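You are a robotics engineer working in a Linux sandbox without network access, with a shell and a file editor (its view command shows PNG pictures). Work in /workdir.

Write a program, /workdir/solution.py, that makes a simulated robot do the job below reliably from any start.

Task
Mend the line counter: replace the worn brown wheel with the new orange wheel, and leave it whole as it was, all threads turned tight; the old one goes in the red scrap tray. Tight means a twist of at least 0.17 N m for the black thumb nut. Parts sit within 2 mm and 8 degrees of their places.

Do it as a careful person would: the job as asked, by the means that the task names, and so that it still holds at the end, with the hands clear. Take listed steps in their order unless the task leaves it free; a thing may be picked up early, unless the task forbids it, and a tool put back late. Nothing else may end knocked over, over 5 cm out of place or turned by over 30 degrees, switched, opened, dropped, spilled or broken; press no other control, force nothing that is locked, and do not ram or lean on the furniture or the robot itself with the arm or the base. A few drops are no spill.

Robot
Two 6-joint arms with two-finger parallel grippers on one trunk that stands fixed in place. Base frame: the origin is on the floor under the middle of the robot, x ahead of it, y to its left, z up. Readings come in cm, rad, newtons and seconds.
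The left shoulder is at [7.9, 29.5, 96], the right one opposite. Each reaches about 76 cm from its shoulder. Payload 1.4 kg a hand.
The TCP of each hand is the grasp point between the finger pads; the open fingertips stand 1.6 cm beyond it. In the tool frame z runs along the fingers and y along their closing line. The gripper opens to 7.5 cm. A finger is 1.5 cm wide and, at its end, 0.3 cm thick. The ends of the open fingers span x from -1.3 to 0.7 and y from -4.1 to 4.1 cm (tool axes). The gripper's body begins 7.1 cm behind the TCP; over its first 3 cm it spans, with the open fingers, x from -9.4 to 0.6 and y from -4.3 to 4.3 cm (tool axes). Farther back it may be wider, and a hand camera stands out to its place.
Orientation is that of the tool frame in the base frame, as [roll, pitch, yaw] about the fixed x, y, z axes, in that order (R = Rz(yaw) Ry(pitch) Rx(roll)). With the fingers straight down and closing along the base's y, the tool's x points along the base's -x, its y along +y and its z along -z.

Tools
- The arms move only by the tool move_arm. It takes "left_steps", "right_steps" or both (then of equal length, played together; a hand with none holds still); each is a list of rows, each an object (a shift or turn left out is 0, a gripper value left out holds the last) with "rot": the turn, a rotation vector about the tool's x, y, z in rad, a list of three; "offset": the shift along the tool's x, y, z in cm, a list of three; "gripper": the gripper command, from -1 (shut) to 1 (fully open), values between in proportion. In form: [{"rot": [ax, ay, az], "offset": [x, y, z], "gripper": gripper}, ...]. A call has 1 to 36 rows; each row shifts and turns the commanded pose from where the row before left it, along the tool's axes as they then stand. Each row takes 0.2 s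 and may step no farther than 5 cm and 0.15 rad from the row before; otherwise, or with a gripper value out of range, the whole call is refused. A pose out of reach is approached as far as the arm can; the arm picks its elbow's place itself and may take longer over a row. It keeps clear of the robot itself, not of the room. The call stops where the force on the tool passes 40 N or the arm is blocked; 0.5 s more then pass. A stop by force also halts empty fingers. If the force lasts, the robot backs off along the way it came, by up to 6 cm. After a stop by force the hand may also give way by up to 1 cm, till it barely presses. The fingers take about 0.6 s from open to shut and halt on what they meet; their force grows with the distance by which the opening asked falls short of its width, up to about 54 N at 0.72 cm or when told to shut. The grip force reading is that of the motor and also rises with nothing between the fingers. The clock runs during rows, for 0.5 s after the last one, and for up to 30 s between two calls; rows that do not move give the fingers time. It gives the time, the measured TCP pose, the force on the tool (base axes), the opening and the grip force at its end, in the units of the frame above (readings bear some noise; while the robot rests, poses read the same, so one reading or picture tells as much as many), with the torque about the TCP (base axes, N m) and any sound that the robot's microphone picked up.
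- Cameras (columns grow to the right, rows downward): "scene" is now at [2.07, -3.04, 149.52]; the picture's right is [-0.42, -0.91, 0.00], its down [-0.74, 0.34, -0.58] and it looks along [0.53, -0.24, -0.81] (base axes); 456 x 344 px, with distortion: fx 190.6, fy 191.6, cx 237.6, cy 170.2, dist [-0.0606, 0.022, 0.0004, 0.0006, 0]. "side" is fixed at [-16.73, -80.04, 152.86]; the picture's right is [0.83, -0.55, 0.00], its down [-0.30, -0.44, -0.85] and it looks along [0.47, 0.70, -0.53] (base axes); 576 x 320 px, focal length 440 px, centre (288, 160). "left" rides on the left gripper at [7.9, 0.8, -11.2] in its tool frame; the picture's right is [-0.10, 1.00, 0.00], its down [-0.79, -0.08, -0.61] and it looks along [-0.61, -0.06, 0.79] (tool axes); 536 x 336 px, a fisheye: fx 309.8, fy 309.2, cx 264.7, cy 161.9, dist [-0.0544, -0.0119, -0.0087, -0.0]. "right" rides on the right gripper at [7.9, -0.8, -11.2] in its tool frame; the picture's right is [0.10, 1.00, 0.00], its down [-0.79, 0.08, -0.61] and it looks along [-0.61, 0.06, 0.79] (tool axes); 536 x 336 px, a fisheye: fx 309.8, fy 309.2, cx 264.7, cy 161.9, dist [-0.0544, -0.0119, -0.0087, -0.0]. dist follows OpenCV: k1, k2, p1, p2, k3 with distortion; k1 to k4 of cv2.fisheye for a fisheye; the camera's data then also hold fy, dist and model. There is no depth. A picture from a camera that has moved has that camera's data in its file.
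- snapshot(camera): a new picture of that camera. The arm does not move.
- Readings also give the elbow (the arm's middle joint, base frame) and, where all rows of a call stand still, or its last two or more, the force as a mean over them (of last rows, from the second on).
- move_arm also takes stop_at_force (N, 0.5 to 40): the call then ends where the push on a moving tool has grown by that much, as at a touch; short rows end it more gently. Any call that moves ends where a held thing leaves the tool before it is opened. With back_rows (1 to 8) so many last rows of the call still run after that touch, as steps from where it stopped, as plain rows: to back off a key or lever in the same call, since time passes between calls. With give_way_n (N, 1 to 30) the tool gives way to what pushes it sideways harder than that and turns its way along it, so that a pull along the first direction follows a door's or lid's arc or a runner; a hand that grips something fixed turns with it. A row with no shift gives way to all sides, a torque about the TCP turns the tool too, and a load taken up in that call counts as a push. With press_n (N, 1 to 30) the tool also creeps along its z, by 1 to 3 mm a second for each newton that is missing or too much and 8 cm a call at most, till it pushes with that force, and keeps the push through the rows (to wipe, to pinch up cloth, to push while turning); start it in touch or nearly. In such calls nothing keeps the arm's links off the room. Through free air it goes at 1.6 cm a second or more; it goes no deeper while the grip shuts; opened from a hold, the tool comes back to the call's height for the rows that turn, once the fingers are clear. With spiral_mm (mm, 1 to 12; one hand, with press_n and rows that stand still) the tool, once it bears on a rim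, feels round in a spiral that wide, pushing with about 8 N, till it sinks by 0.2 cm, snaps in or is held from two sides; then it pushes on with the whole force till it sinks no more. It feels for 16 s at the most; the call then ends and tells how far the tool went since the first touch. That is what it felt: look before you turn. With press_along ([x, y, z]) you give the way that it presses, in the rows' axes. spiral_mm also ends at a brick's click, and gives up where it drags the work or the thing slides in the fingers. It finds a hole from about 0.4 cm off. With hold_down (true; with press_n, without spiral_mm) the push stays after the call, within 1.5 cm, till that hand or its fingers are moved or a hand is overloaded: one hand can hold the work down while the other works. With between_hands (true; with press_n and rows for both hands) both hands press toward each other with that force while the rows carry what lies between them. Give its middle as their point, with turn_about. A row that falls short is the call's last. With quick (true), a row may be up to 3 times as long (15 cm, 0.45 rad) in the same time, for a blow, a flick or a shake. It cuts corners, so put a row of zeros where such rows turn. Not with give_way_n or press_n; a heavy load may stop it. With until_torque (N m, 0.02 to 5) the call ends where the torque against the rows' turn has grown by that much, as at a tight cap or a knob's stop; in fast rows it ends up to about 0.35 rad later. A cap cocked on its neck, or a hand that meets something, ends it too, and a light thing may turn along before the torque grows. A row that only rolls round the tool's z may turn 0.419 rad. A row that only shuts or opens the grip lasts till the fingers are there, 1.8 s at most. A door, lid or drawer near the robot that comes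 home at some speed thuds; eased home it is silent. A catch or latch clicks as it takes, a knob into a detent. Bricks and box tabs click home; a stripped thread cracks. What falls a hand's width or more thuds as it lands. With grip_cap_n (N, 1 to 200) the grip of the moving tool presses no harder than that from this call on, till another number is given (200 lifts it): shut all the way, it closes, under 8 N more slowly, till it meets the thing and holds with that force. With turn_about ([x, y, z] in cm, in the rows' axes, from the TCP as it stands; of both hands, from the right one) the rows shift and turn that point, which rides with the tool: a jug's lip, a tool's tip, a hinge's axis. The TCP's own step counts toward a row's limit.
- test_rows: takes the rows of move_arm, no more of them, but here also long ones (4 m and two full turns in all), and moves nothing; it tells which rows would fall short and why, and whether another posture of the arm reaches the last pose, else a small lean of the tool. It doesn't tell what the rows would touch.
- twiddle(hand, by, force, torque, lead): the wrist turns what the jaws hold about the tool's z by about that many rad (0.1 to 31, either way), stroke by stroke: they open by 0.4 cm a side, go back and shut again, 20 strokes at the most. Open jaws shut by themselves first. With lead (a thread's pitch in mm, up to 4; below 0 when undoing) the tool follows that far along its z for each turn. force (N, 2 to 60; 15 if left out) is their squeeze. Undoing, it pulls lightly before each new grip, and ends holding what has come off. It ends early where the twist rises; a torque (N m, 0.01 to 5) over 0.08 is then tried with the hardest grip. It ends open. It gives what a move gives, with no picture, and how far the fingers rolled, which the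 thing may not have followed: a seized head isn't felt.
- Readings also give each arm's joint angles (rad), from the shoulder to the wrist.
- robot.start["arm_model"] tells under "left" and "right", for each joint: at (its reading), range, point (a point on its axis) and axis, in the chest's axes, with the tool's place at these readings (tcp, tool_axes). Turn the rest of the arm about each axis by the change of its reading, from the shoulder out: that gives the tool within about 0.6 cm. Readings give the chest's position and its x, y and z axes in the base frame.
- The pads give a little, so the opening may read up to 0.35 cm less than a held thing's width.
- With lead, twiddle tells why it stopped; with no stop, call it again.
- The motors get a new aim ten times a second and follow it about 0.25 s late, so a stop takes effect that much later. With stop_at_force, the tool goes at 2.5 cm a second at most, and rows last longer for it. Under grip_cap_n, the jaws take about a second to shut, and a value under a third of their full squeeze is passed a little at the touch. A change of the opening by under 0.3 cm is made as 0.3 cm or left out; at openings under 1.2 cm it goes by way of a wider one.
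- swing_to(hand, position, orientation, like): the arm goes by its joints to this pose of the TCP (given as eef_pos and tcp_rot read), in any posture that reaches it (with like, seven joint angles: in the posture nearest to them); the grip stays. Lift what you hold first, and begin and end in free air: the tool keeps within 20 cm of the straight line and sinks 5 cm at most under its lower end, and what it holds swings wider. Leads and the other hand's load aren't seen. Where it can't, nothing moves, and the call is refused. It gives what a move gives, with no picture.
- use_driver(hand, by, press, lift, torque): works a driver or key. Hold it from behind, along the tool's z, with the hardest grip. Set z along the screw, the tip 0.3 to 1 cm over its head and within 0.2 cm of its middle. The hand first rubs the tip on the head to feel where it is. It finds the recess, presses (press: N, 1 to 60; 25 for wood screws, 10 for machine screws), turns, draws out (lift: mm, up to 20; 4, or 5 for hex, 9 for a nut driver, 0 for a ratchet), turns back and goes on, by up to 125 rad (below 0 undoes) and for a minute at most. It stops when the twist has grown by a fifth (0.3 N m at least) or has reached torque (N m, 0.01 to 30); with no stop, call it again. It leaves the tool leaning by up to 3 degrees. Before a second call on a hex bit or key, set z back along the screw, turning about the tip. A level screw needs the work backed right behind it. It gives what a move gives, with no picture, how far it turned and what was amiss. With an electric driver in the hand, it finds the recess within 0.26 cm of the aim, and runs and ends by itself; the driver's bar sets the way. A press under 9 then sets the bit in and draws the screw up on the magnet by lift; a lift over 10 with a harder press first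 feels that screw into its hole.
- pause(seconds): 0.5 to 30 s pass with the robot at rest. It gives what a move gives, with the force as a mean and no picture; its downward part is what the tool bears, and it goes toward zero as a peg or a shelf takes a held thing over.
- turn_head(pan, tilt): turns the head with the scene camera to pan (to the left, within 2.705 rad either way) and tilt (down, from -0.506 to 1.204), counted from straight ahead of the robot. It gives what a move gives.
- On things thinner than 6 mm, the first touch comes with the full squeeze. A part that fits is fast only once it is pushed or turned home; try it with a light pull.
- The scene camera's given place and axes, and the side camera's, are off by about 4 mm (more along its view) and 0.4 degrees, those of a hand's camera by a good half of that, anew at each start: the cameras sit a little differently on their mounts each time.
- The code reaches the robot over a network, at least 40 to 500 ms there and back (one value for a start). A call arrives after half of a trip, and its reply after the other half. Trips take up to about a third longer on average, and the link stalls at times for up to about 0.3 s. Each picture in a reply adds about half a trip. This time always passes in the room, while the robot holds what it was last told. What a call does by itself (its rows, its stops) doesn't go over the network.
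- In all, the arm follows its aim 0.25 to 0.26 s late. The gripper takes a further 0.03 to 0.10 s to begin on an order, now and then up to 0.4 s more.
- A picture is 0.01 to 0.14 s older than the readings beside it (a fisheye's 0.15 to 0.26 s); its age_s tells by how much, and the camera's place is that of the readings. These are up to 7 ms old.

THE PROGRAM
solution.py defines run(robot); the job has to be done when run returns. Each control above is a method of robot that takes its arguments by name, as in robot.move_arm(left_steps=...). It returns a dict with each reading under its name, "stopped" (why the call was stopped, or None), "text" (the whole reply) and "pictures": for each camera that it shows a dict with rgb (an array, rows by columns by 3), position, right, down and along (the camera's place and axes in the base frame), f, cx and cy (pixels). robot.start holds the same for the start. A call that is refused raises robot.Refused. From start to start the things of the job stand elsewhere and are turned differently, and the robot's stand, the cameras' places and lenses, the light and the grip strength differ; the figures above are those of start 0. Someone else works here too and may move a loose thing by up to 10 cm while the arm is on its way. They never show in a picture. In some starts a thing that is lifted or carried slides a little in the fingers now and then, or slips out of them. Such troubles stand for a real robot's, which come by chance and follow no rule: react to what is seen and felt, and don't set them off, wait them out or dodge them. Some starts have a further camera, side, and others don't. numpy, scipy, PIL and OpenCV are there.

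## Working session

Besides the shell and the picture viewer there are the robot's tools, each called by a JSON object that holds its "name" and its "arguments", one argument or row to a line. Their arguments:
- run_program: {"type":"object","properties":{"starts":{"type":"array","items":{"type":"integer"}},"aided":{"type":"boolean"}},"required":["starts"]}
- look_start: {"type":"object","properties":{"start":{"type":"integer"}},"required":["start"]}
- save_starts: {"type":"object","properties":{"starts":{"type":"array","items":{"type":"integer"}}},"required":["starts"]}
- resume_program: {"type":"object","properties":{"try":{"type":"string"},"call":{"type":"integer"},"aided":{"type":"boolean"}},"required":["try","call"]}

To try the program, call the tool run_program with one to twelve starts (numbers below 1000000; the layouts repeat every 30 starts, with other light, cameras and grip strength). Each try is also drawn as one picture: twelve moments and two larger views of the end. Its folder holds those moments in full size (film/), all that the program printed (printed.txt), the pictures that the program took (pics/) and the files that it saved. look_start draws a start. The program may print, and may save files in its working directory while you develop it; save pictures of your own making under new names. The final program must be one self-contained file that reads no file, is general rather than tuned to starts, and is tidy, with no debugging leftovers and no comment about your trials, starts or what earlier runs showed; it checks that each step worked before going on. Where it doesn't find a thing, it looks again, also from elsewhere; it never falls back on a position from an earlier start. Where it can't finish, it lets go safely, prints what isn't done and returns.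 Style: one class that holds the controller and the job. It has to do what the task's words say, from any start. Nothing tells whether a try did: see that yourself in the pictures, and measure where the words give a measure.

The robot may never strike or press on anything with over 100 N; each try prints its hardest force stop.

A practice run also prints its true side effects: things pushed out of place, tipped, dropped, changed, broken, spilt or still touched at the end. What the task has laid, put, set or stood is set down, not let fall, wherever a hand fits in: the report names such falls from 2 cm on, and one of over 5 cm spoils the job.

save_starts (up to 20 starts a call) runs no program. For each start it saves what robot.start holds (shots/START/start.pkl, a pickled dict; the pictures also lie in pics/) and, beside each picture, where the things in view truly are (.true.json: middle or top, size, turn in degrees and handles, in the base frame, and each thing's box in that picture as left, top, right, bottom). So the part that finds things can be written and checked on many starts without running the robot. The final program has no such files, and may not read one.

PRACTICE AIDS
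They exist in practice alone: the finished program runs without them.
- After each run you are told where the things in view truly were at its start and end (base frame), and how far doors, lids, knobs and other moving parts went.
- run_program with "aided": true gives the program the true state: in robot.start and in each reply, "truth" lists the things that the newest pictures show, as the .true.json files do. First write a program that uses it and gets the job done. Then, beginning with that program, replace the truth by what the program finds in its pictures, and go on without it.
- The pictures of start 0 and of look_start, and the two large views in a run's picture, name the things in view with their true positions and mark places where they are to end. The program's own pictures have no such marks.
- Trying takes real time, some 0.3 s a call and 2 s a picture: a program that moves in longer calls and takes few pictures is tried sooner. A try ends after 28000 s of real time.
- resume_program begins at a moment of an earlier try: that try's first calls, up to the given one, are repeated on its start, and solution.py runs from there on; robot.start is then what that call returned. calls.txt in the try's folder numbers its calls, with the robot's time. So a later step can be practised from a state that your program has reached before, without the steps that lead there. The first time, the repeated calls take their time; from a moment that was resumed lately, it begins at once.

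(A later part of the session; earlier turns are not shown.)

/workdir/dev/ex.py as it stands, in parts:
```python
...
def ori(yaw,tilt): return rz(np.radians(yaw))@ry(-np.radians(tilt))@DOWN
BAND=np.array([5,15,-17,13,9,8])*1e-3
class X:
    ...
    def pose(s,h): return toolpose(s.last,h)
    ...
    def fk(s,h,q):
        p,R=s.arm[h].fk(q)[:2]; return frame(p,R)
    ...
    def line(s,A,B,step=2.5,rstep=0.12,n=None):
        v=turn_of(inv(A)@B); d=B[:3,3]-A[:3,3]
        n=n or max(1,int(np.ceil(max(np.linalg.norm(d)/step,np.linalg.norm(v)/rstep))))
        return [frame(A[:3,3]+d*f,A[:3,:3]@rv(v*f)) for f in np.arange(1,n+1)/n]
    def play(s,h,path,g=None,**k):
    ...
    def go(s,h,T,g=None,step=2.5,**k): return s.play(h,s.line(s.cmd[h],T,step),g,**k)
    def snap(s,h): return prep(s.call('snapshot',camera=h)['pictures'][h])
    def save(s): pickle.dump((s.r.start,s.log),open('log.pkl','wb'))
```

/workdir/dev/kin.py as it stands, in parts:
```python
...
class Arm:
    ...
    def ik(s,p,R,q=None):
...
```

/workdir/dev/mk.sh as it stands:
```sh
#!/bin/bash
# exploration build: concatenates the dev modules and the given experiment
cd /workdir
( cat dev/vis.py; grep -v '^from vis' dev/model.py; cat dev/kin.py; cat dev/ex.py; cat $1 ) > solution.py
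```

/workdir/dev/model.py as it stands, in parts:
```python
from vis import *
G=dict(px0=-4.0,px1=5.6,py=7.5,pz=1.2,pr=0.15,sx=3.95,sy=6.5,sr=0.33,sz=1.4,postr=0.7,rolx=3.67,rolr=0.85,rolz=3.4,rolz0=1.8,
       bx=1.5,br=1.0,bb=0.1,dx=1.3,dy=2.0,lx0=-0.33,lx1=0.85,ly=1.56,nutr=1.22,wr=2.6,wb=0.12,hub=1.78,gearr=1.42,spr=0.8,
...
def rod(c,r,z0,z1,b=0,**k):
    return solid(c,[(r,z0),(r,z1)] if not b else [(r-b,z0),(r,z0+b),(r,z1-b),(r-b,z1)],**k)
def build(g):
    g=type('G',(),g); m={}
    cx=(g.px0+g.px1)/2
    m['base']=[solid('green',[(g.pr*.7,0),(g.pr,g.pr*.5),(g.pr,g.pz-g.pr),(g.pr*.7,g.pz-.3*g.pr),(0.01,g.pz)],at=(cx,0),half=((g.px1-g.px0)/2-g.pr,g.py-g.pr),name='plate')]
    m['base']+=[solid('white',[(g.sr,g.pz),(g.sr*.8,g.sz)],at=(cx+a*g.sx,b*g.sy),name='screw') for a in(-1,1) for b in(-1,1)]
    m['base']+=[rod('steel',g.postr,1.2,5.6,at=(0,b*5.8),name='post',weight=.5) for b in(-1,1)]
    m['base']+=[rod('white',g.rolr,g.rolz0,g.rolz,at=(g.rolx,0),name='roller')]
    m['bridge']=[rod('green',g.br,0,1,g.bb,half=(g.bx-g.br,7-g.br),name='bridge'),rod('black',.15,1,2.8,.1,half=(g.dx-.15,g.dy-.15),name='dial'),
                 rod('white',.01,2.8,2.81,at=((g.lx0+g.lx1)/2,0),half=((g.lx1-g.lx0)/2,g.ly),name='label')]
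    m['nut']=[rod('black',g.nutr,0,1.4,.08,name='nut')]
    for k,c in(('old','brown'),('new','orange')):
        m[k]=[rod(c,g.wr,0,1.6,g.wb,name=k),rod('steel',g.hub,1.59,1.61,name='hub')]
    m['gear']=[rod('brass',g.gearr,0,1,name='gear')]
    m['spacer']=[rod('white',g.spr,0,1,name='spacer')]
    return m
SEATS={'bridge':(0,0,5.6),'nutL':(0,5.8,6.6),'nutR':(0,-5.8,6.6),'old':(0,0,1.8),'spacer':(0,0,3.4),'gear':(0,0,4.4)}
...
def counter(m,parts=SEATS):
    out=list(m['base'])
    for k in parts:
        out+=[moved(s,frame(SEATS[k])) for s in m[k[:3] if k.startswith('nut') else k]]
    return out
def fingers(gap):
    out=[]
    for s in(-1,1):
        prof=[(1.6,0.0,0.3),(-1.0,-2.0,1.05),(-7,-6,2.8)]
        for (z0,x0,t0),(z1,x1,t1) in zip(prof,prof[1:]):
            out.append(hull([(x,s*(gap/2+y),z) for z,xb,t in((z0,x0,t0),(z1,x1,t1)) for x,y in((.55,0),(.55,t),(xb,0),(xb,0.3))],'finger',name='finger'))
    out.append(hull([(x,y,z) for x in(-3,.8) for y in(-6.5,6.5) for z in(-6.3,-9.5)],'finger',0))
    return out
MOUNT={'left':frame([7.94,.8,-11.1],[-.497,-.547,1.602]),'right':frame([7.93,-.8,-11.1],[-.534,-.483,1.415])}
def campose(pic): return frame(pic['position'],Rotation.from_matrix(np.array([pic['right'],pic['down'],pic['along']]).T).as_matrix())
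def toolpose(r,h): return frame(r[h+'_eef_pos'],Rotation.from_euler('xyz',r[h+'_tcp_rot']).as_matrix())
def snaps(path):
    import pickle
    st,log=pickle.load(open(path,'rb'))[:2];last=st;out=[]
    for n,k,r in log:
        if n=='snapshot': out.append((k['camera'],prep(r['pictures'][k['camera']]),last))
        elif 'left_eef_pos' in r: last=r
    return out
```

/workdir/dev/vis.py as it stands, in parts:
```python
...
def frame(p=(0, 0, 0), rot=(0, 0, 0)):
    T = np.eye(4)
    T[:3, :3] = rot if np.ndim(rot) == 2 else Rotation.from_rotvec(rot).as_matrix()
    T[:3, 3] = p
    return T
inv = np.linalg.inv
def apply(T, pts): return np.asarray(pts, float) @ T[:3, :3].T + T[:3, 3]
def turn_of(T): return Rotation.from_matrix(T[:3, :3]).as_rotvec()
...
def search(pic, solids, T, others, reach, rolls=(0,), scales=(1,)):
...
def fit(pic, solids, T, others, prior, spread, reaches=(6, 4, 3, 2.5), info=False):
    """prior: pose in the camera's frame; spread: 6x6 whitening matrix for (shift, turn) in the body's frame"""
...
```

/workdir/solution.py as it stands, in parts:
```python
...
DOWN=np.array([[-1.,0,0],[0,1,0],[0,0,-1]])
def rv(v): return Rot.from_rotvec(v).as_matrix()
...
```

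{"name": "run_program", "arguments": {
  "starts": [10],
  "aided": true
}}

```text
start 10: the program ran to its end; ended at 219 s after 112 calls; force stops 0; side effects: none; picture: runs/006_start10/film.png
truly, at the start (base frame, cm): new orange wheel middle [32.0, 9.4, 74.8], turned -103.0 degrees; brass counter gear middle [46.5, 9.5, 78.9], turned -90.0 degrees; dial bridge middle [46.5, 9.5, 81.0], turned -90.0 degrees; black thumb nut middle [46.5, 15.3, 81.3], turned -90.0 degrees; black thumb nut middle [46.5, 3.7, 81.3], turned -90.0 degrees; worn brown wheel middle [46.5, 9.5, 76.6], turned -90.0 degrees; scrap tray top [37.3, -4.2, 74.4], turned -68.0 degrees; red scrap tray middle [37.3, -4.2, 75.5], turned -68.0 degrees; leaflet middle [71.8, 11.3, 87.3], turned -93.0 degrees
truly, at the end (base frame, cm): new orange wheel middle [32.0, 9.4, 74.8], turned -103.0 degrees; brass counter gear middle [46.5, 9.5, 78.9], turned -90.0 degrees; dial bridge middle [46.5, 9.5, 81.0], turned -90.0 degrees; black thumb nut middle [46.5, 15.3, 81.3], turned -90.0 degrees; black thumb nut middle [46.5, 3.7, 81.3], turned -90.0 degrees; worn brown wheel middle [46.5, 9.5, 76.6], turned -90.0 degrees; scrap tray top [37.3, -4.2, 74.4], turned -68.0 degrees; red scrap tray middle [37.3, -4.2, 75.5], turned -68.0 degrees; leaflet middle [71.8, 11.3, 87.3], turned -93.0 degrees; green t-shirt middle [54.9, -48.5, 74.2], its own corners (two of the hem, then the upper outer ends) [[28.9, -66.8, 74.2], [28.9, -30.3, 74.3], [67.6, -21.1, 74.3], [67.6, -76.0, 74.3]], the middle of its top edge [77.3, -48.5, 74.2], 100% lying open
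.97 -0.6  -0.51 -0.32]
ramp 2.4 [1.83 1.24 1.23 1.6  1.69 1.88] [-0.57 -1.16 -1.17 -0.8  -0.71 -0.52]
ramp 2.6 [2.03 1.56 1.49 1.72 1.62 2.04] [-0.57 -1.04 -1.11 -0.88 -0.98 -0.56]
ramp 2.8 [2.03 1.56 1.49 1.72 1.62 2.04] [-0.77 -1.24 -1.31 -1.08 -1.18 -0.76]
ramp 2.8 [2.03 1.56 1.49 1.72 1.62 2.04] [-0.77 -1.24 -1.31 -1.08 -1.18 -0.76]
ramp 2.6 [2.03 1.56 1.49 1.72 1.62 2.04] [-0.57 -1.04 -1.11 -0.88 -0.98 -0.56]
ramp 2.4 [2.03 1.56 1.49 1.72 1.62 2.04] [-0.37 -0.84 -0.91 -0.68 -0.78 -0.36]
ramp 2.2 [2.01 1.52 1.45 1.72 1.62 2.03] [-0.19 -0.68 -0.75 -0.48 -0.58 -0.17]
ramp 2.0 [2.01 1.52 1.44 1.69 1.62 2.03] [ 0.01 -0.48 -0.56 -0.31 -0.38  0.03]
ramp 1.8 [1.5  1.38 1.23 1.5  1.4  1.94] [-0.3  -0.42 -0.57 -0.3  -0.4   0.14]
ramp 1.6 [1.74 1.44 1.32 1.64 1.64 2.11] [ 0.14 -0.16 -0.28  0.04  0.04  0.51]
ramp 1.4 [1.5  1.37 1.24 1.53 1.4  1.94] [ 0.1  -0.03 -0.16  0.13  0.    0.54]
ramp 1.2 [1.6  1.42 1.31 1.65 1.62 2.02] [0.4  0.22 0.11 0.45 0.42 0.82]
ramp 1.0 [1.32 1.42 1.3  1.31 1.22 1.53] [0.32 0.42 0.3  0.31 0.22 0.53]
ramp 0.8 [1.28 1.4  1.29 1.3  1.21 1.5 ] [0.48 0.6  0.49 0.5  0.41 0.7 ]
ramp 0.6 [1.17 1.41 1.27 1.26 1.19 1.44] [0.57 0.81 0.67 0.66 0.59 0.84]
ramp 0.4 [0.9  1.39 1.28 1.26 1.09 1.03] [0.5  0.99 0.88 0.86 0.69 0.63]
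ramp 0.2 [0.99 1.43 1.35 1.38 1.3  1.11] [0.79 1.23 1.15 1.18 1.1  0.91]
ramp -0.0 [0.53 1.08 0.51 0.58 0.52 0.42] [0.53 1.08 0.51 0.58 0.52 0.42]
ramp -0.2 [0.46 1.08 0.54 0.61 0.51 0.39] [0.66 1.28 0.74 0.81 0.71 0.59]
ramp -0.4 [0.46 1.08 0.54 0.61 0.51 0.39] [0.86 1.48 0.94 1.01 0.91 0.79]
ramp -0.6 [0.47 0.9  0.36 0.43 0.58 0.24] [1.07 1.5  0.96 1.03 1.18 0.84]
ramp -0.8 [0.47 0.91 0.34 0.41 0.58 0.24] [1.27 1.71 1.14 1.21 1.38 1.04]
ramp -1.0 [-0.67  0.08 -0.34 -0.19 -0.74 -0.72] [0.33 1.08 0.66 0.81 0.26 0.28]
ramp -1.2 [-0.7  -0.05 -0.45 -0.32 -0.65 -0.78] [0.5  1.15 0.75 0.88 0.55 0.42]
ramp -1.4 [-0.7  -0.04 -0.46 -0.34 -0.65 -0.78] [0.7  1.36 0.94 1.06 0.75 0.62]
ramp -1.6 [-0.7  -0.04 -0.46 -0.34 -0.65 -0.78] [0.9  1.56 1.14 1.26 0.95 0.82]
ramp -1.8 [-1.3  -0.82 -1.23 -1.07 -1.17 -1.52] [0.5  0.98 0.57 0.73 0.63 0.28]
ramp -2.0 [-1.43 -1.04 -1.61 -1.32 -1.19 -1.6 ] [0.57 0.96 0.39 0.68 0.81 0.4 ]
ramp -2.2 [-1.43 -1.03 -1.62 -1.34 -1.19 -1.6 ] [0.77 1.17 0.58 0.86 1.01 0.6 ]
ramp -2.4 [-1.45 -1.1  -1.6  -1.23 -1.2  -1.61] [0.95 1.3  0.8  1.17 1.2  0.79]
ramp -2.6 [-2.42 -1.69 -2.33 -2.12 -2.47 -2.33] [0.18 0.91 0.27 0.48 0.13 0.27]
ramp -2.8 [-2.35 -1.7  -2.35 -2.12 -2.45 -2.29] [0.45 1.1  0.45 0.68 0.35 0.51]
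```

```bash
cd /workdir; d=$(ls -d runs/* | tail -1); head -36 $d/printed.txt
```

```text
a [  3. -13.  -7.   8.  -5.   6.] [ 0.   1.2  1.3  0.3 -3.5 -2.9] [-0.81 -0.09 -0.93]
a [  4.  14. -15.  -4.   2.   3.] [ 2.3  1.9  4.8 -0.9  0.2 -1.2] [-1.7  -0.1  -2.08]
a [  3. -14.  10.   6.   4.   2.] [ 0.6  2.   6.9 -5.  -3.6 -2.2] [-1.4  -0.18 -2.61]
a [  4. -16.  15.   7.   2.   2.] [ 1.4 -0.   1.3  0.9 -0.4  0.2] [-0.85 -0.38 -0.38]
a [ -3. -12.  21. -16.  -6.  -6.] [-0.7 -1.5  7.5 -3.7  1.8  3.1] [-0.72  0.99 -1.29]
b [ 5. 12. -7.  3.  5. 10.] [ 0.4 -0.9 -1.2  6.4 -2.8  0.7] [-1.27 -0.1   0.46]
b [ -2. -13.  10.  12.  -5.  -4.] [ 1.3  0.1  2.4 -1.5 -0.4  4.8] [-0.69 -0.58 -0.65]
b [  7.   9.  -1. -14.   0.   9.] [ 0.9  0.7 -1.7  2.5 -1.6  2.6] [-0.43 -0.62  0.08]
b [  0. -19.  18. -10.  -1.   0.] [ 0.7 -5.4  7.9 -2.8 -3.   2.1] [-1.46 -0.21  0.18]
b [  5. -17.  16.   7.   3.  11.] [-0.7 -2.5 -0.   5.2  0.8  1.2] [-0.73  0.83  0.89]
c [-3. -6. -9. 12. -6. -3.] [ 0.8 -0.7  2.3 -0.1 -1.6  2.5] [-0.85 -0.37 -0.35]
c [ 6.  9.  7. -7.  2.  8.] [ 0.9 -0.5  2.1  0.5 -2.7  0.7] [-1.04 -0.46 -0.41]
c [  3.  10.  -1. -10.   2.   4.] [ 1.2 -1.1  7.8 -2.7 -1.2  1.2] [-1.78  0.02 -1.62]
c [ -3. -15. -10.  11.  -6.  -1.] [ 2.1 -1.4 10.5 -5.  -3.2  2.3] [-2.43 -0.45 -2.16]
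c [ -2. -22.  23. -18.  -5.  -1.] [ 1.  -3.2  8.9 -1.8  0.8  3.1] [-1.93  0.56 -1.05]
d [  2. -25.  27. -18.   1.   4.] [ 1.9  0.7  7.2 -4.  -1.5  3. ] [-1.61 -0.51 -2.2 ]
d [  6.  16. -12.  11.   3.   6.] [ 1.2  0.4  3.7 -0.1 -3.4  1.4] [-1.52 -0.48 -1.21]
d [  5. -14.  -9.  10.  -1.   8.] [-0.1 -0.8  5.8 -0.5 -2.4 -0.9] [-1.68  0.51 -1.26]
d [ -3. -15.  15.  -7.  -9.  -2.] [-1.5 -2.7  8.9 -0.6 -0.4  2.9] [-1.78  1.59 -1.31]
d [  1. -19.  22.   1.   1.   5.] [-0.8 -0.3  1.3  0.2 -2.2 -2. ] [-0.39  0.28 -0.26]
e [-6. 16. -4.  7. -5. -8.] [ 3.5  0.7  7.2 -1.1  1.6  3.9] [-2.44 -0.26 -2.22]
e [ 7.  9. 12. -6.  3.  8.] [-0.4  5.7  3.9  3.2 -1.8 -1.6] [-2.21  1.14 -3.66]
e [ 6. 15. -6.  5.  5.  6.] [-3.6  1.2  8.2 -2.7 -2.6 -1.8] [-1.39  2.04 -2.65]
e [-3. 12. 15. -8. -4. -5.] [-0.5  4.2  2.8  2.5 -3.8 -0.5] [-1.76  0.53 -2.61]
e [  3. -17.  -3.   2.   5.   5.] [ 1.3 -0.8  4.1  3.3  1.9 -2.1] [-1.91  0.76 -0.9 ]
ramp 0.2 [ 0.07  0.21 -0.41 -0.13 -0.16 -0.21] [-0.13  0.01 -0.61 -0.33 -0.36 -0.41]
ramp 0.4 [ 0.57  0.24 -0.39 -0.08  0.24  0.33] [ 0.17 -0.16 -0.79 -0.48 -0.16 -0.07]
ramp 0.6 [ 0.61  0.25 -0.37 -0.07  0.25  0.36] [ 0.01 -0.35 -0.97 -0.67 -0.35 -0.24]
ramp 0.8 [ 0.78  0.24 -0.38 -0.06  0.27  0.46] [-0.02 -0.56 -1.18 -0.86 -0.53 -0.34]
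ramp 1.0 [ 0.78  0.24 -0.38 -0.06  0.27  0.46] [-0.22 -0.76 -1.38 -1.06 -0.73 -0.54]
ramp 1.2 [0.89 0.54 0.75 1.12 0.4  0.91] [-0.31 -0.66 -0.45 -0.08 -0.8  -0.29]
ramp 1.4 [0.84 0.74 0.88 1.22 0.35 1.16] [-0.56 -0.66 -0.52 -0.18 -1.05 -0.24]
ramp 1.6 [0.86 0.83 1.01 1.28 0.35 1.17] [-0.74 -0.77 -0.59 -0.32 -1.25 -0.43]
ramp 1.8 [0.86 0.83 1.01 1.28 0.35 1.17] [-0.94 -0.97 -0.79 -0.52 -1.45 -0.63]
ramp 2.0 [1.72 1.19 1.28 1.67 1.54 2.04] [-0.28 -0.81 -0.72 -0.33 -0.46  0.04]
ramp 2.2 [1.83 1.24 1.23 1.6  1.69 1.88] [-0.37 -0.96 -0.97 -0.6  -0.51 -0.32]
```

```bash
cd /workdir; python3 - <<'E'
s=open('dev/model.py').read()
s=s.replace("m['nut']=[rod('black',g.nutr,0,1.4,.08,name='nut')]","m['nut']=[rod('black',g.nutr,g.nutz,1.4,.05,name='nut'),rod('black',g.neck,0,g.nutz,name='neck',weight=0)]")
s=s.replace("postr=0.7","nutz=0.4,neck=0.7,postr=0.6").replace("dx=1.3","dx=1.4")
open('dev/model.py','w').write(s)
E
cat > /tmp/t.py <<'E'
import sys,time; sys.path.insert(0,'dev')
from model import *
from kin import Arm
import pickle
np.set_printoptions(precision=2,suppress=True,linewidth=200)
m=build(G);C=counter(m)
W=frame([46.5,9.5,74])
for f,n in (('runs/004_start10/log.pkl',12),('runs/006_start10/log.pkl',15)):
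  a=Arm(pickle.load(open(f,'rb'))[0],'left')
  for h,pic,r in snaps(f)[:n]:
    tool=campose(pic)@inv(MOUNT[h]); tool=toolpose(r,h)
    T0=inv(MOUNT[h])@frame(rot=[0,0,np.radians(4)])@inv(tool)@W
    oth=[(s,inv(MOUNT[h])) for s in fingers(r[h+'_finger_gap'])]
    T=search(pic,C,T0,oth,36,(-.03,0,.03),(.95,1,1.05))
    T,good,o,H=fit(pic,C,T,oth,T,np.diag([1,1,1,10,10,10.]),(8,6,4,3,2.5))
    true=W@inv(T)@inv(MOUNT[h]); e=inv(tool)@true
    q=a.ik(tool[:3,3],tool[:3,:3])[0]; qt=a.ik(true[:3,3],true[:3,:3],q)[0]
    print(round(good,2),(true[:3,3]-tool[:3,3])*10,np.degrees(turn_of(e)),q,np.round((qt-q)*1e3),(inv(tool)@campose(pic)@inv(MOUNT[h]))[:3,3]*10)
E
python3 /tmp/t.py
```

```text
0.95 [ 1.74  2.28 -5.3 ] [ 0.18  0.48 -3.96] [0.48 0.63 1.21 1.16 1.64 0.47] [-15.   3.  17. -15.  -9.  54.] [ 0.04 -0.1   0.5 ]
0.95 [ 2.73 -0.02 -5.03] [ 0.19  0.5  -3.89] [0.43 0.98 0.83 1.32 1.59 0.44] [-10.  18. -13.   1.  -7.  58.] [-0.16 -0.62  0.23]
0.9 [ 2.82  2.67 -5.97] [-0.    1.65 -3.87] [0.47 0.65 1.45 0.74 1.71 0.45] [-19.  29. -27.  21. -19.  52.] [ 0.64 -0.41  0.18]
0.82 [ 3.56  3.96 -5.06] [ 0.05  1.16 -3.87] [0.55 0.55 1.82 0.44 1.75 0.51] [-24.  19. -11.   5. -19.  47.] [ 0.29 -0.23  0.45]
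0.66 [ 3.45  4.11 -4.63] [-0.92  1.74 -4.01] [ 0.61  0.53  2.13 -0.01  1.91  0.53] [-24.  22. -28.  35. -14.  59.] [ 0.05 -0.52  0.33]
0.95 [-2.82  0.47 -3.84] [ 0.06  0.75 -3.88] [ 0.46  0.6   1.48  0.71  1.44 -0.38] [-3.  9. -1.  5.  3. 63.] [-0.06 -0.59 -0.25]
0.86 [-4.06  4.86 -5.12] [-0.05  0.31 -4.35] [ 0.49  0.79  1.18  1.09  1.41 -1.07] [ -7.  -7.  33. -23.   5.  69.] [ 0.35 -0.23  0.37]
0.92 [ 4.03  5.76 -4.13] [ 0.03  0.44 -3.84] [0.5  0.73 1.28 1.04 1.9  1.34] [-20.  -6.  27. -27.  -9.  47.] [-0.15 -0.29  0.21]
0.84 [ 3.68  5.01 -2.86] [-0.22  0.72 -4.01] [0.45 0.77 1.22 1.2  1.76 1.84] [-17.  -6.  23. -20. -12.  53.] [ 0.08 -0.47  0.13]
0.9 [ 0.92  0.56 -4.79] [ 0.06  0.85 -3.77] [0.36 0.58 1.62 0.65 1.7  0.36] [-11.  16.  -7.   3. -10.  57.] [ 0.6  -0.1   0.09]
0.9 [ 3.17  3.02 -5.59] [ 0.15  1.37 -3.56] [0.59 0.73 1.32 0.78 1.75 0.55] [-20.  21. -15.  10. -21.  46.] [ 0.49 -0.92 -0.13]
0.94 [ 1.65  0.8  -5.92] [ 0.1   0.53 -3.75] [0.46 1.15 0.41 1.52 1.61 0.46] [-10.   1.  24. -18.  -6.  56.] [ 0.84 -0.    1.68]
0.89 [ 2.91  1.75 -5.54] [ 0.06  1.63 -3.63] [0.5  0.63 1.49 0.72 1.73 0.48] [-18.  29. -28.  21. -20.  50.] [-0.05  0.01  0.05]
0.92 [ 3.19  1.29 -4.94] [ 0.07  1.71 -3.7 ] [0.49 0.51 1.58 0.75 1.73 0.47] [-19.  30. -30.  23. -21.  50.] [-0.13 -0.46 -0.14]
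0.93 [ 2.79  1.44 -5.14] [-0.12  1.58 -3.77] [0.48 0.58 1.51 0.74 1.73 0.45] [-16.  29. -30.  24. -16.  54.] [ 0.05 -0.25 -0.25]
0.93 [ 2.83  1.56 -5.12] [-0.11  1.58 -3.77] [0.48 0.53 1.58 0.72 1.73 0.46] [-17.  29. -27.  21. -16.  53.] [ 0.18 -0.1   0.15]
0.89 [ 3.61  2.2  -5.25] [ 0.13  1.91 -3.65] [0.51 0.59 1.56 0.69 1.74 0.49] [-22.  32. -35.  27. -24.  47.] [-0.07 -0.26  0.18]
0.94 [ 3.44  1.77 -5.01] [-0.04  1.81 -3.74] [0.5  0.53 1.56 0.74 1.73 0.47] [-20.  32. -34.  27. -20.  51.] [ 0.33 -0.1   0.05]
0.91 [ 3.51  2.32 -5.56] [-0.02  1.7  -3.76] [0.5  0.62 1.49 0.72 1.73 0.47] [-20.  31. -32.  25. -20.  51.] [ 0.2  -0.58  0.07]
0.91 [ 2.84  1.58 -5.6 ] [ 0.07  1.55 -3.72] [0.49 0.61 1.48 0.74 1.73 0.46] [-17.  28. -26.  19. -19.  52.] [ 0.32 -0.24  0.14]
0.94 [ 2.69  1.03 -5.17] [ 0.04  1.52 -3.74] [0.47 0.55 1.51 0.77 1.73 0.45] [-16.  28. -25.  19. -17.  53.] [ 0.34 -0.36  0.12]
0.93 [ 2.56  1.73 -5.24] [ 0.17  0.99 -3.57] [0.5  0.64 1.41 0.79 1.73 0.48] [-16.  18.  -9.   3. -16.  49.] [-0.01 -0.4  -0.24]
0.94 [ 3.04  1.47 -4.89] [ 0.01  1.71 -3.8 ] [0.49 0.52 1.58 0.74 1.73 0.46] [-19.  30. -29.  24. -20.  52.] [ 0.28 -0.33 -0.06]
0.89 [ 2.56  1.43 -4.94] [-0.07  1.51 -3.91] [0.48 0.55 1.61 0.67 1.73 0.45] [-17.  27. -25.  20. -16.  56.] [ 0.25 -0.4   0.02]
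0.9 [ 3.62  2.84 -5.31] [ 0.13  1.92 -3.75] [0.52 0.61 1.52 0.71 1.74 0.49] [-23.  31. -33.  26. -25.  48.] [-0.1  -0.13 -0.01]
0.92 [ 2.68  1.9  -5.62] [ 0.13  1.58 -3.71] [0.5  0.61 1.46 0.78 1.74 0.48] [-19.  26. -23.  17. -21.  50.] [ 0.44 -0.27 -0.08]
0.92 [ 2.77  1.27 -5.1 ] [-0.13  1.47 -3.65] [0.47 0.54 1.6  0.7  1.73 0.45] [-16.  28. -26.  20. -14.  52.] [ 0.35 -0.88  0.06]
```

```bash
cd /workdir
cat >> dev/ex.py <<'E'
def skew(v): return np.cross(np.eye(3),v)
class Y(X):
    def setup(s,W):
        s.W=W; s.m=build(G); s.on=dict(SEATS)
        s.x={h:np.zeros(18) for h in s.cmd}
        s.P0=np.r_[[1]*3,[.02]*3,.01,.02,.02,.03,.03,.07,[.006]*6]**2
        s.P={h:np.diag(s.P0) for h in s.cmd}; s.qs={h:s.q(h) for h in s.cmd}
    def lever(s,h,T):
        q=s.q(h,T); J=s.arm[h].fk(q)[2]; B=np.eye(6); B[:3,3:]=-skew(T[:3,3]-s.W[:3,3])
        rho=np.exp(-np.linalg.norm(q-s.qs[h])/0.6)
        return np.c_[B,J,J],rho,q
    def err(s,h,T):
        A,rho,_=s.lever(h,T); return A@(s.x[h]*np.r_[[1]*12,[rho]*6])
    def true(s,h,T=None):
        T=s.pose(h) if T is None else T; e=s.err(h,T)
        return inv(s.W)@frame(T[:3,3]+e[:3],rv(e[3:])@T[:3,:3])
    def read(s,h,U):
        U=s.W@U; T=U
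        for _ in range(3):
            e=s.err(h,T); T=frame(U[:3,3]-e[:3],rv(-e[3:])@U[:3,:3])
        return T
    def look(s,h,first=False):
        pic=s.snap(h); tool=campose(pic)@inv(MOUNT[h]); M=inv(MOUNT[h])
        C=counter(s.m,s.on); oth=[(f,M) for f in fingers(s.last[h+'_finger_gap'])]
        T0=M@inv(s.true(h,tool))
        T=search(pic,C,T0,oth,*((48,(-.1,-.05,0,.05,.1),(.95,1,1.05)) if first else (14,)))
        T,good,o,H=fit(pic,C,T,oth,T,np.diag([1,1,1,30,30,30.]),(8,6,4,3,2.5))
        U=s.W@inv(T)@M; d=(inv(T)@M)[:3,3]-s.true(h,tool)[:3,3]
        print('look good %.2f n %d'%(good,len(o['P'])),'surprise mm',d*10)
        if good>0.5:
            A,rho,q=s.lever(h,tool); F=np.r_[[1]*12,[rho]*6]
            x=s.x[h]*F; P=s.P[h]*np.outer(F,F)+np.diag(s.P0*(1-F**2))
            z=np.r_[U[:3,3]-tool[:3,3],Rot.from_matrix(U[:3,:3]@tool[:3,:3].T).as_rotvec()]
            K=P@A.T@np.linalg.inv(A@P@A.T+np.diag(np.r_[[.04]*3,[.005]*3]**2))
            s.x[h]=x+K@(z-A@x); s.P[h]=P-K@A@P; s.qs[h]=q
        return pic
    def grip(s,p,yaw,tilt): return frame(p,ori(yaw,tilt))@frame([-.25,0,-1.6])
    def tip(s,h): return apply(s.true(h),[.25,0,1.6])
    def to(s,h,U,g=None,settle=False):
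        T=s.read(h,U); path=s.line(s.cmd[h],T)
        if settle: path+=s.dither(h,T)
        return s.play(h,path,g)
    def dither(s,h,T):
        q=s.q(h,T); return [s.fk(h,q+BAND*a*(-1)**i) for i,a in enumerate(np.linspace(2,.6,8))]+[T]
    def truth(s,name):
        return [(t['centre'],t['yaw'],t['tilt']) for t in s.last.get('truth',[]) if name in t['name'] and 'centre' in t]
def gv(w): return 2*w/7.5-1
E
cat > /tmp/e.py <<'E'
def run(robot):
    x=Y(robot);h='left'
    x.setup(frame([46.5,9.5,74]))
    x.go('right',frame([25,-28,98],DOWN))
    x.to(h,x.grip([-4,0,13],0,20)); x.look(h,True)
    N=np.array([0,5.8,7.0]); y0,y1=-80,60
    for y in (y1,y0):
        x.to(h,x.grip(N+[0,0,2.5],y,20),gv(4.2)); x.look(h)
    for k in range(14):
        x.to(h,x.grip(N,y0,20),settle=True); print('tip err',(x.tip(h)-N)*10)
        if k==0: x.look(h)
        r=x.play(h,[x.cmd[h]]*2,-1,grip_cap_n=30)
        print('shut',r[h+'_finger_gap'],r[h+'_gripper_force'],(x.tip(h)-N)*10,r[h+'_moment'],r[h+'_contact_force'])
        r=x.play(h,[x.read(h,x.grip(N,y,20)) for y in np.linspace(y0,y1,18)[1:]])
        print('turned',r[h+'_finger_gap'],(x.tip(h)-N)*10,r[h+'_moment'],r[h+'_contact_force'],x.truth('nut'),r['time'],[ (k,v) for k,v in r.items() if 'sound' in k])
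        T=x.cmd[h].copy()
        r=x.to(h,x.grip(N+[0,0,1.0],y1,20))
        print('pull',(x.tip(h)-N)*10,r[h+'_contact_force'],x.truth('nut'))
        up=[t for t in x.truth('nut') if t[0][1]>10][0][0][2]-81.3
        if x.tip(h)[2]-N[2]>0.55 and k>0: break
        x.play(h,[T,T],[-1,gv(4.2)])
        N[2]=7.0+up
        x.play(h,[x.read(h,x.grip(N,y,20)) for y in np.linspace(y1,y0,18)])
        print('back err',(x.tip(h)-N)*10)
    x.to(h,x.grip(N+[0,0,3.0],y1,20));x.snap(h); print(x.truth('nut'))
    x.save()
E
dev/mk.sh /tmp/e.py
```

```text
(no output)
```

{"name": "run_program", "arguments": {
  "starts": [10],
  "aided": true
}}

```text
start 10: the program ran to its end; ended at 242 s after 94 calls; force stops 0; side effects: none; picture: runs/007_start10/film.png
truly, at the start (base frame, cm): new orange wheel middle [32.0, 9.4, 74.8], turned -103.0 degrees; brass counter gear middle [46.5, 9.5, 78.9], turned -90.0 degrees; dial bridge middle [46.5, 9.5, 81.0], turned -90.0 degrees; black thumb nut middle [46.5, 15.3, 81.3], turned -90.0 degrees; black thumb nut middle [46.5, 3.7, 81.3], turned -90.0 degrees; worn brown wheel middle [46.5, 9.5, 76.6], turned -90.0 degrees; scrap tray top [37.3, -4.2, 74.4], turned -68.0 degrees; red scrap tray middle [37.3, -4.2, 75.5], turned -68.0 degrees; leaflet middle [71.8, 11.3, 87.3], turned -93.0 degrees
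truly, at the end (base frame, cm): new orange wheel middle [32.0, 9.4, 74.8], turned -103.0 degrees; brass counter gear middle [46.5, 9.5, 78.9], turned -90.0 degrees; dial bridge middle [46.5, 9.5, 81.0], turned -90.0 degrees; black thumb nut middle [46.5, 15.3, 81.8], turned 80.0 degrees; black thumb nut middle [46.5, 3.7, 81.3], turned -90.0 degrees; worn brown wheel middle [46.5, 9.5, 76.6], turned -90.0 degrees; scrap tray top [37.3, -4.2, 74.4], turned -68.0 degrees; red scrap tray middle [37.3, -4.2, 75.5], turned -68.0 degrees; leaflet middle [71.8, 11.3, 87.3], turned -93.0 degrees; green t-shirt middle [54.9, -48.5, 74.2], its own corners (two of the hem, then the upper outer ends) [[28.9, -66.8, 74.2], [28.9, -30.3, 74.3], [67.6, -21.1, 74.3], [67.6, -76.0, 74.3]], the middle of its top edge [77.3, -48.5, 74.2], 100% lying open
81.3], -90.0, 0)] 135.0 []
pull [-0.67 -1.85 -3.58] [-4.5, 3.6, -5.3] [([46.5, 15.3, 81.6], -47.0, 0), ([46.5, 3.7, 81.3], -90.0, 0)]
back err [-0.57 -3.45  1.07]
tip err [-1.36 -2.69 -3.24]
shut 2.37 27.8 [ 0.35 -2.59 -3.07] [0.01, 0.13, 0.01] [-1.6, -0.1, -0.5]
turned 2.37 [ 0.13 -1.83 -3.17] [-0.01, -0.05, -0.09] [-4.1, 3.7, -0.3] [([46.5, 15.3, 81.6], 93.0, 0), ([46.5, 3.7, 81.3], -90.0, 0)] 150.7 []
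pull [-0.38 -1.55 -2.58] [-5.6, 3.2, -3.7] [([46.5, 15.3, 81.6], 94.0, 0), ([46.5, 3.7, 81.3], -90.0, 0)]
back err [-0.61 -3.41  1.09]
tip err [-1.24 -3.28 -2.94]
shut 2.39 28.4 [ 0.16 -3.37 -2.77] [0.05, -0.06, 0.01] [1.2, -0.3, -0.2]
turned 2.39 [ 0.55 -1.8  -2.98] [-0.13, -0.19, -0.06] [-6.5, 3.8, -0.5] [([46.5, 15.3, 81.7], -124.0, 0), ([46.5, 3.7, 81.3], -90.0, 0)] 166.6 []
pull [-0.29 -0.95 -2.29] [-6.3, 4.7, -5.0] [([46.5, 15.3, 81.7], -124.0, 0), ([46.5, 3.7, 81.3], -90.0, 0)]
back err [-0.4  -3.31  0.58]
tip err [-0.53 -3.57 -2.95]
shut 2.39 27.8 [ 0.45 -3.57 -2.86] [0.02, 0.02, 0.0] [2.0, 0.7, -0.1]
turned 2.39 [ 0.52 -1.65 -3.06] [0.02, 0.34, -0.07] [-3.2, 2.4, 0.6] [([46.5, 15.3, 81.7], 17.0, 0), ([46.5, 3.7, 81.3], -90.0, 0)] 182.3 []
pull [-0.15 -1.32 -2.58] [-4.8, 3.1, -5.5] [([46.5, 15.3, 81.7], 17.0, 0), ([46.5, 3.7, 81.3], -90.0, 0)]
back err [-0.87 -3.34  0.47]
tip err [-1.89 -3.07 -3.23]
shut 2.38 28.3 [ 0.23 -3.27 -2.96] [0.06, -0.16, -0.01] [-2.5, 0.1, 0.1]
turned 2.38 [ 0.87 -1.93 -2.67] [-0.17, -0.06, -0.09] [-1.9, 2.2, 0.4] [([46.5, 15.3, 81.8], 158.0, 0), ([46.5, 3.7, 81.3], -90.0, 0)] 198.4 []
pull [-0.05 -1.36 -2.59] [-7.6, 4.7, -3.2] [([46.5, 15.3, 81.8], 158.0, 0), ([46.5, 3.7, 81.3], -90.0, 0)]
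back err [-0.78 -3.89  0.88]
tip err [-0.63 -4.39 -3.54]
shut 2.37 28.5 [ 0.62 -3.63 -3.66] [0.01, -0.07, 0.03] [-0.4, -0.1, -0.3]
turned 2.37 [ 1.01 -1.1  -3.77] [0.13, 0.03, -0.06] [-6.1, 4.7, 0.2] [([46.5, 15.3, 81.8], -61.0, 0), ([46.5, 3.7, 81.3], -90.0, 0)] 214.3 []
pull [ 0.04 -0.64 -3.08] [-5.6, 4.2, -5.4] [([46.5, 15.3, 81.8], -61.0, 0), ([46.5, 3.7, 81.3], -90.0, 0)]
back err [-0.52 -4.44  0.69]
tip err [-1.58 -4.33 -4.64]
shut 2.39 29.4 [ 0.35 -3.95 -4.36] [0.02, 0.0, 0.04] [-1.0, 1.0, 0.5]
turned 2.39 [ 0.83 -1.15 -4.75] [0.01, -0.07, -0.05] [-5.1, 4.8, 0.4] [([46.5, 15.3, 81.8], 79.0, 0), ([46.5, 3.7, 81.3], -90.0, 0)] 230.0 []
pull [-0.02 -0.8  -3.86] [-2.4, 1.7, -4.8] [([46.5, 15.3, 81.8], 79.0, 0), ([46.5, 3.7, 81.3], -90.0, 0)]
back err [-0.82 -4.6  -0.41]
[([46.5, 15.3, 81.8], 80.0, 0), ([46.5, 3.7, 81.3], -90.0, 0)]
```

```bash
cd /workdir; d=$(ls -d runs/* | tail -1); head -22 $d/printed.txt
```

```text
look good 0.94 n 580 surprise mm [ 2.49  3.01 -5.49]
look good 0.92 n 347 surprise mm [-0.95  0.48  2.14]
look good 0.74 n 505 surprise mm [-4.07 -4.17  1.92]
tip err [-0.53  0.12 -0.8 ]
look good 0.73 n 453 surprise mm [0.78 0.28 0.18]
shut 2.37 28.0 [-0.26  0.52 -0.55] [-0.02, 0.12, 0.08] [-1.0, 1.6, -0.3]
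turned 2.37 [-0.91 -4.04 -0.51] [0.0, 0.02, -0.07] [-4.7, 2.2, 0.5] [([46.5, 15.3, 81.3], 49.0, 0), ([46.5, 3.7, 81.3], -90.0, 0)] 24.7 []
pull [-1.66 -3.49 -0.32] [-7.0, 3.1, -4.1] [([46.5, 15.3, 81.3], 49.0, 0), ([46.5, 3.7, 81.3], -90.0, 0)]
back err [-0.59 -0.12  2.36]
tip err [-1.36 -0.7  -2.35]
shut 2.39 28.0 [-0.19 -0.27 -1.87] [0.03, 0.01, 0.02] [-1.2, -1.0, -0.1]
turned 2.39 [-1.24 -4.3  -2.11] [0.01, 0.29, -0.08] [-1.4, 1.2, 0.7] [([46.5, 15.3, 81.4], -171.0, 0), ([46.5, 3.7, 81.3], -90.0, 0)] 40.5 []
pull [-1.54 -3.55 -1.43] [-7.6, 3.1, -4.3] [([46.5, 15.3, 81.4], -171.0, 0), ([46.5, 3.7, 81.3], -90.0, 0)]
back err [-0.69  0.59  1.05]
tip err [-0.64 -1.11 -2.35]
shut 2.41 28.9 [-0.53 -1.27 -2.25] [0.02, -0.15, 0.01] [-0.3, -0.9, -0.2]
turned 2.41 [-0.49 -3.18 -2.5 ] [-0.01, 0.28, -0.03] [-1.1, 1.0, -0.2] [([46.5, 15.3, 81.4], -31.0, 0), ([46.5, 3.7, 81.3], -90.0, 0)] 56.2 []
pull [-1.33 -3.17 -2.  ] [-4.3, 3.3, -4.0] [([46.5, 15.3, 81.4], -30.0, 0), ([46.5, 3.7, 81.3], -90.0, 0)]
back err [-1.71 -1.21  0.77]
tip err [-1.58 -0.61 -2.14]
shut 2.39 28.6 [-0.12 -1.64 -1.25] [-0.01, -0.01, 0.0] [0.5, -0.3, 0.0]
turned 2.39 [ 0.09 -2.24 -1.18] [0.09, 0.09, -0.06] [-5.1, 2.1, 0.4] [([46.5, 15.3, 81.5], 110.0, 0), ([46.5, 3.7, 81.3], -90.0, 0)] 71.9 []
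```

```bash
cd /workdir; cat > /tmp/j.py <<'E'
import sys; sys.path.insert(0,'dev')
from kin import *
np.set_printoptions(precision=1,suppress=True,linewidth=200)
def load(f,N=999):
    st,log=pickle.load(open(f,'rb'))
    a=Arm(st,'left')
    p=np.array(st['left_eef_pos']);R=Rot.from_euler('xyz',st['left_tcp_rot']).as_matrix()
    q=a.q0;out=[]
    for i,(n,k,r) in enumerate(log[:N]):
        if n=='move_arm' and 'left_steps' in k:
            for row in k['left_steps']:
                p=p+R@np.array(row.get('offset',[0,0,0])); R=R@rv(row.get('rot',[0,0,0]))
            qc,_=a.ik(p,R,np.array(r['left_joint angles'])[a.k])
            qm,_=a.ik(np.array(r['left_eef_pos']),Rot.from_euler('xyz',r['left_tcp_rot']).as_matrix(),qc)
            J=a.fk(qm)[2].copy();J[:3]/=100
            tau=J.T@np.r_[r['left_contact_force'],r['left_moment']]
            out.append((qm-qc,tau,J,len(k['left_steps']),r['time']))
    return out
for f,N in(('runs/004_start10/log.pkl',108),('runs/006_start10/log.pkl',999)):
    o=load(f,N);d=np.array([x[0] for x in o]);t=np.array([x[1] for x in o])
    kp=[]
    for j in range(6):
        c=np.polyfit(d[:,j],t[:,j],1);kp.append(c[0]);print(j,'kp %.1f off %.3f resid %.3f (mrad %.1f)'%(c[0],c[1],np.std(t[:,j]-np.polyval(c,d[:,j])),1e3*np.std(t[:,j]-np.polyval(c,d[:,j]))/c[0]))
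kp=np.array([80,80,80,40,10,10.])
for x in o[:50:2]: print(x[3],x[4],(x[0]-x[1]/kp)*1e3,x[2][:3]@(x[0]-x[1]/kp)*1e3)
print()
for x in load('runs/007_start10/log.pkl')[:34]: print(x[3],x[4],(x[0]-x[1]/kp)*1e3,x[2][:3]@(x[0]-x[1]/kp)*1e3)
E
python3 /tmp/j.py
```

```text
0 kp 43.7 off 0.036 resid 0.186 (mrad 4.3)
1 kp -30.8 off 0.089 resid 0.453 (mrad -14.7)
2 kp 94.0 off 0.225 resid 0.641 (mrad 6.8)
3 kp -48.2 off 0.446 resid 0.691 (mrad -14.3)
4 kp -1.5 off -0.029 resid 0.090 (mrad -61.7)
5 kp 5.1 off -0.010 resid 0.070 (mrad 13.7)
0 kp 43.3 off 0.012 resid 0.273 (mrad 6.3)
1 kp -23.2 off 0.208 resid 0.462 (mrad -19.9)
2 kp 88.4 off 0.021 resid 0.740 (mrad 8.4)
3 kp -60.2 off 0.230 resid 0.747 (mrad -12.4)
4 kp -7.2 off -0.030 resid 0.096 (mrad -13.2)
5 kp 16.0 off -0.034 resid 0.083 (mrad 5.2)
8 5.2 [ -1.7 -13.   -2.3   3.9 -10.3  10.7] [-0.3 -1.5  5.7]
11 9.4 [  2.6  -4.3  -4.3  -4.2 -11.2  -0.8] [ 1.1 -4.   3.1]
11 13.8 [  4.3  -6.   -9.5 -17.9  -2.2   7.3] [ 5.8 -6.   5.7]
11 18.4 [  0.4  -9.4  -7.7 -19.   -0.5   0.9] [ 6.9 -3.9  6.8]
11 22.6 [-2.   4.8 12.7 16.8  8.9 -5.7] [-6.7  6.2 -6.1]
11 26.7 [-0.4  3.2 14.1  4.4 -1.6  2.1] [-4.9  2.5 -5.6]
21 32.8 [ -1.4  -5.9 -14.8 -13.9   1.    5.9] [ 7.9 -3.5  7. ]
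21 39.2 [ 5.   4.9  8.8  4.9 -9.4  0.7] [-5.8 -1.1 -4.7]
21 45.5 [-2.9  1.2 -3.3 -0.9 10.4  1.9] [2.4 2.  0.5]
21 51.7 [ -4.9 -18.5  -6.3 -14.7  12.8   5.3] [ 8.   0.4 10.3]
21 57.7 [ -4.4 -10.8 -18.7 -21.   15.6   6.3] [12.4 -1.4 10.8]
33 65.9 [-2.  -2.  -0.5 -4.  10.4 -1.3] [2.4 1.8 1.2]
33 74.7 [ 1.7  0.3  5.6  6.4 -4.6 -1. ] [-3.6  0.2 -1.9]
33 83.3 [ 1.6 -2.7  4.3 -7.7 -5.3  5.3] [-0.  -2.   0.2]
33 92.0 [ 0.9 -6.2 12.8  3.4  5.  -1.5] [-3.6  2.5 -1. ]
33 100.3 [ 0.  -7.  10.2  5.   0.3 -1.9] [-3.3  1.9 -0. ]
25 107.0 [  8.3  -5.7  -6.2 -22.5 -18.8  11.9] [  3.6 -10.4   4.9]
25 114.2 [ 2.6  1.3  1.3 -4.3 -8.4  3.4] [-0.7 -2.6 -0.8]
25 121.3 [ -3.6  -5.8  -5.2 -14.1  12.4   4.5] [6.7 0.4 4.4]
25 128.3 [-7.6 -3.8  5.8 -5.4 15.7  1.3] [2.8 5.3 0.3]
25 135.0 [-3.   1.1  3.1  2.7  3.5 -6.4] [-0.6  2.9 -1.4]
25 141.7 [  7.9 -11.4 -14.7 -29.   -4.7  17.4] [  9.2 -11.    9.8]
25 148.8 [ -1.4  -6.  -13.6 -16.7   0.6   3.4] [ 8.  -3.7  6.9]
25 156.1 [ -6.7  -9.6  -9.4 -22.8   3.7   2.3] [10.  -1.3  7.3]
25 163.0 [-0.4  1.4  0.9  1.8 -2.  -1.8] [-0.8  0.3 -0.9]

8 5.2 [ -0.8 -10.1   1.    4.3  -8.1   5.5] [-1.  -0.8  3.5]
9 8.9 [  2.2 -27.6   5.8 -35.6  -2.4   2.3] [ 8.5 -5.2 10. ]
21 14.3 [ -1.6 -22.8  -9.4 -46.2  21.  -22.8] [18.2 -1.3 12.7]
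11 17.9 [ 0.2  1.1  1.2 -4.1 -1.1 -1.4] [ 0.4 -0.4 -0.7]
2 20.4 [  7.9  -5.1  -6.1 -11.2 -16.5 -17.4] [ 3.9 -7.5  4.1]
17 24.7 [  0.2 -14.8  -4.8 -52.4 -26.7  22.6] [ 14.1 -11.3   7.2]
1 25.6 [  0.1 -25.4  -8.7 -89.1  -8.1  27.2] [ 26.3 -13.   12.8]
2 27.0 [  4.6 -13.7   1.7 -31.9 -14.8  10. ] [ 7.  -8.   5.1]
18 31.4 [  2.6 -22.5  -6.3 -36.8   8.7 -10.2] [13.9 -4.  11.8]
10 34.2 [  2.9  -3.6  -8.9 -19.4   2.6  -9.1] [ 8.  -3.3  4.2]
2 36.3 [ -4.2   0.9  -1.5 -10.6  24.6  -8.5] [ 5.2  4.8 -0. ]
17 40.5 [  3.1  -7.    6.4 -38.  -21.6  19.2] [ 6.3 -8.3  1.3]
1 41.5 [ -0.7 -20.  -19.7 -85.2  -8.3  31.6] [ 28.4 -13.6  13.1]
2 42.8 [  0.6  -6.2  -7.9 -23.3   0.6  16.2] [ 9.  -4.1  4.5]
18 47.2 [  1.1 -24.7 -16.  -50.9  24.5 -23.1] [22.3 -3.  15.4]
10 50.0 [ 6.  -0.3 -3.  -6.3 -4.   2.2] [ 1.3 -3.9  1.1]
2 52.0 [-0.   5.7  2.  -0.8 13.6  3.3] [-0.6  2.6 -3. ]
17 56.2 [  3.3  -8.9   4.3 -35.3 -10.8  16.6] [ 7.1 -6.7  2.7]
1 57.2 [  8.1 -20.8  -2.2 -84.5 -21.1  38. ] [ 21.  -17.    9.1]
2 58.5 [ -0.7 -10.1  -5.5 -28.4   4.4   9.7] [10.1 -3.2  5.6]
18 62.9 [  3.2 -21.5  -2.8 -43.3  12.9  -9.5] [14.3 -3.7 10.6]
10 65.7 [-0.5  2.4 -1.1 -9.8  7.8 -2.7] [ 2.9  0.7 -0.6]
2 67.7 [3.3 4.8 1.8 0.6 3.6 4.8] [-1.8 -0.4 -2.5]
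17 71.9 [  0.6 -16.   -5.8 -61.1 -13.9  25.6] [ 17.4 -10.5   8.1]
1 72.8 [  8.2 -19.2 -15.6 -74.3 -19.7  33.7] [ 22.5 -17.4  11.6]
2 74.2 [  3.8  -7.4   0.  -19.7  -2.1   8.3] [ 4.9 -4.4  3.1]
18 78.6 [  3.5 -18.5  -7.3 -41.   15.4 -13.7] [15.1 -3.6 10.4]
10 81.3 [4.1 7.3 5.5 3.1 7.7 2.4] [-3.7  0.7 -4.6]
2 83.5 [  1.3   1.7  -9.  -24.5   9.4 -13.1] [ 9.3 -1.7  2.1]
17 87.8 [  6.6 -13.1  -4.1 -54.8 -19.5  30.2] [ 14.  -12.9   6.4]
1 88.8 [  4.6 -21.3  -9.9 -89.5 -17.4  38.2] [ 25.4 -16.5  11.2]
2 90.1 [  8.8 -10.2  -4.  -37.2 -27.5  22.1] [  8.5 -13.    4.8]
18 94.5 [  4.8 -21.9 -20.2 -44.   14.8 -12.2] [20.  -6.  15.2]
10 97.3 [ 5.   3.3 -3.1 -4.1 -4.9  5.9] [ 0.3 -3.4 -0.4]
```

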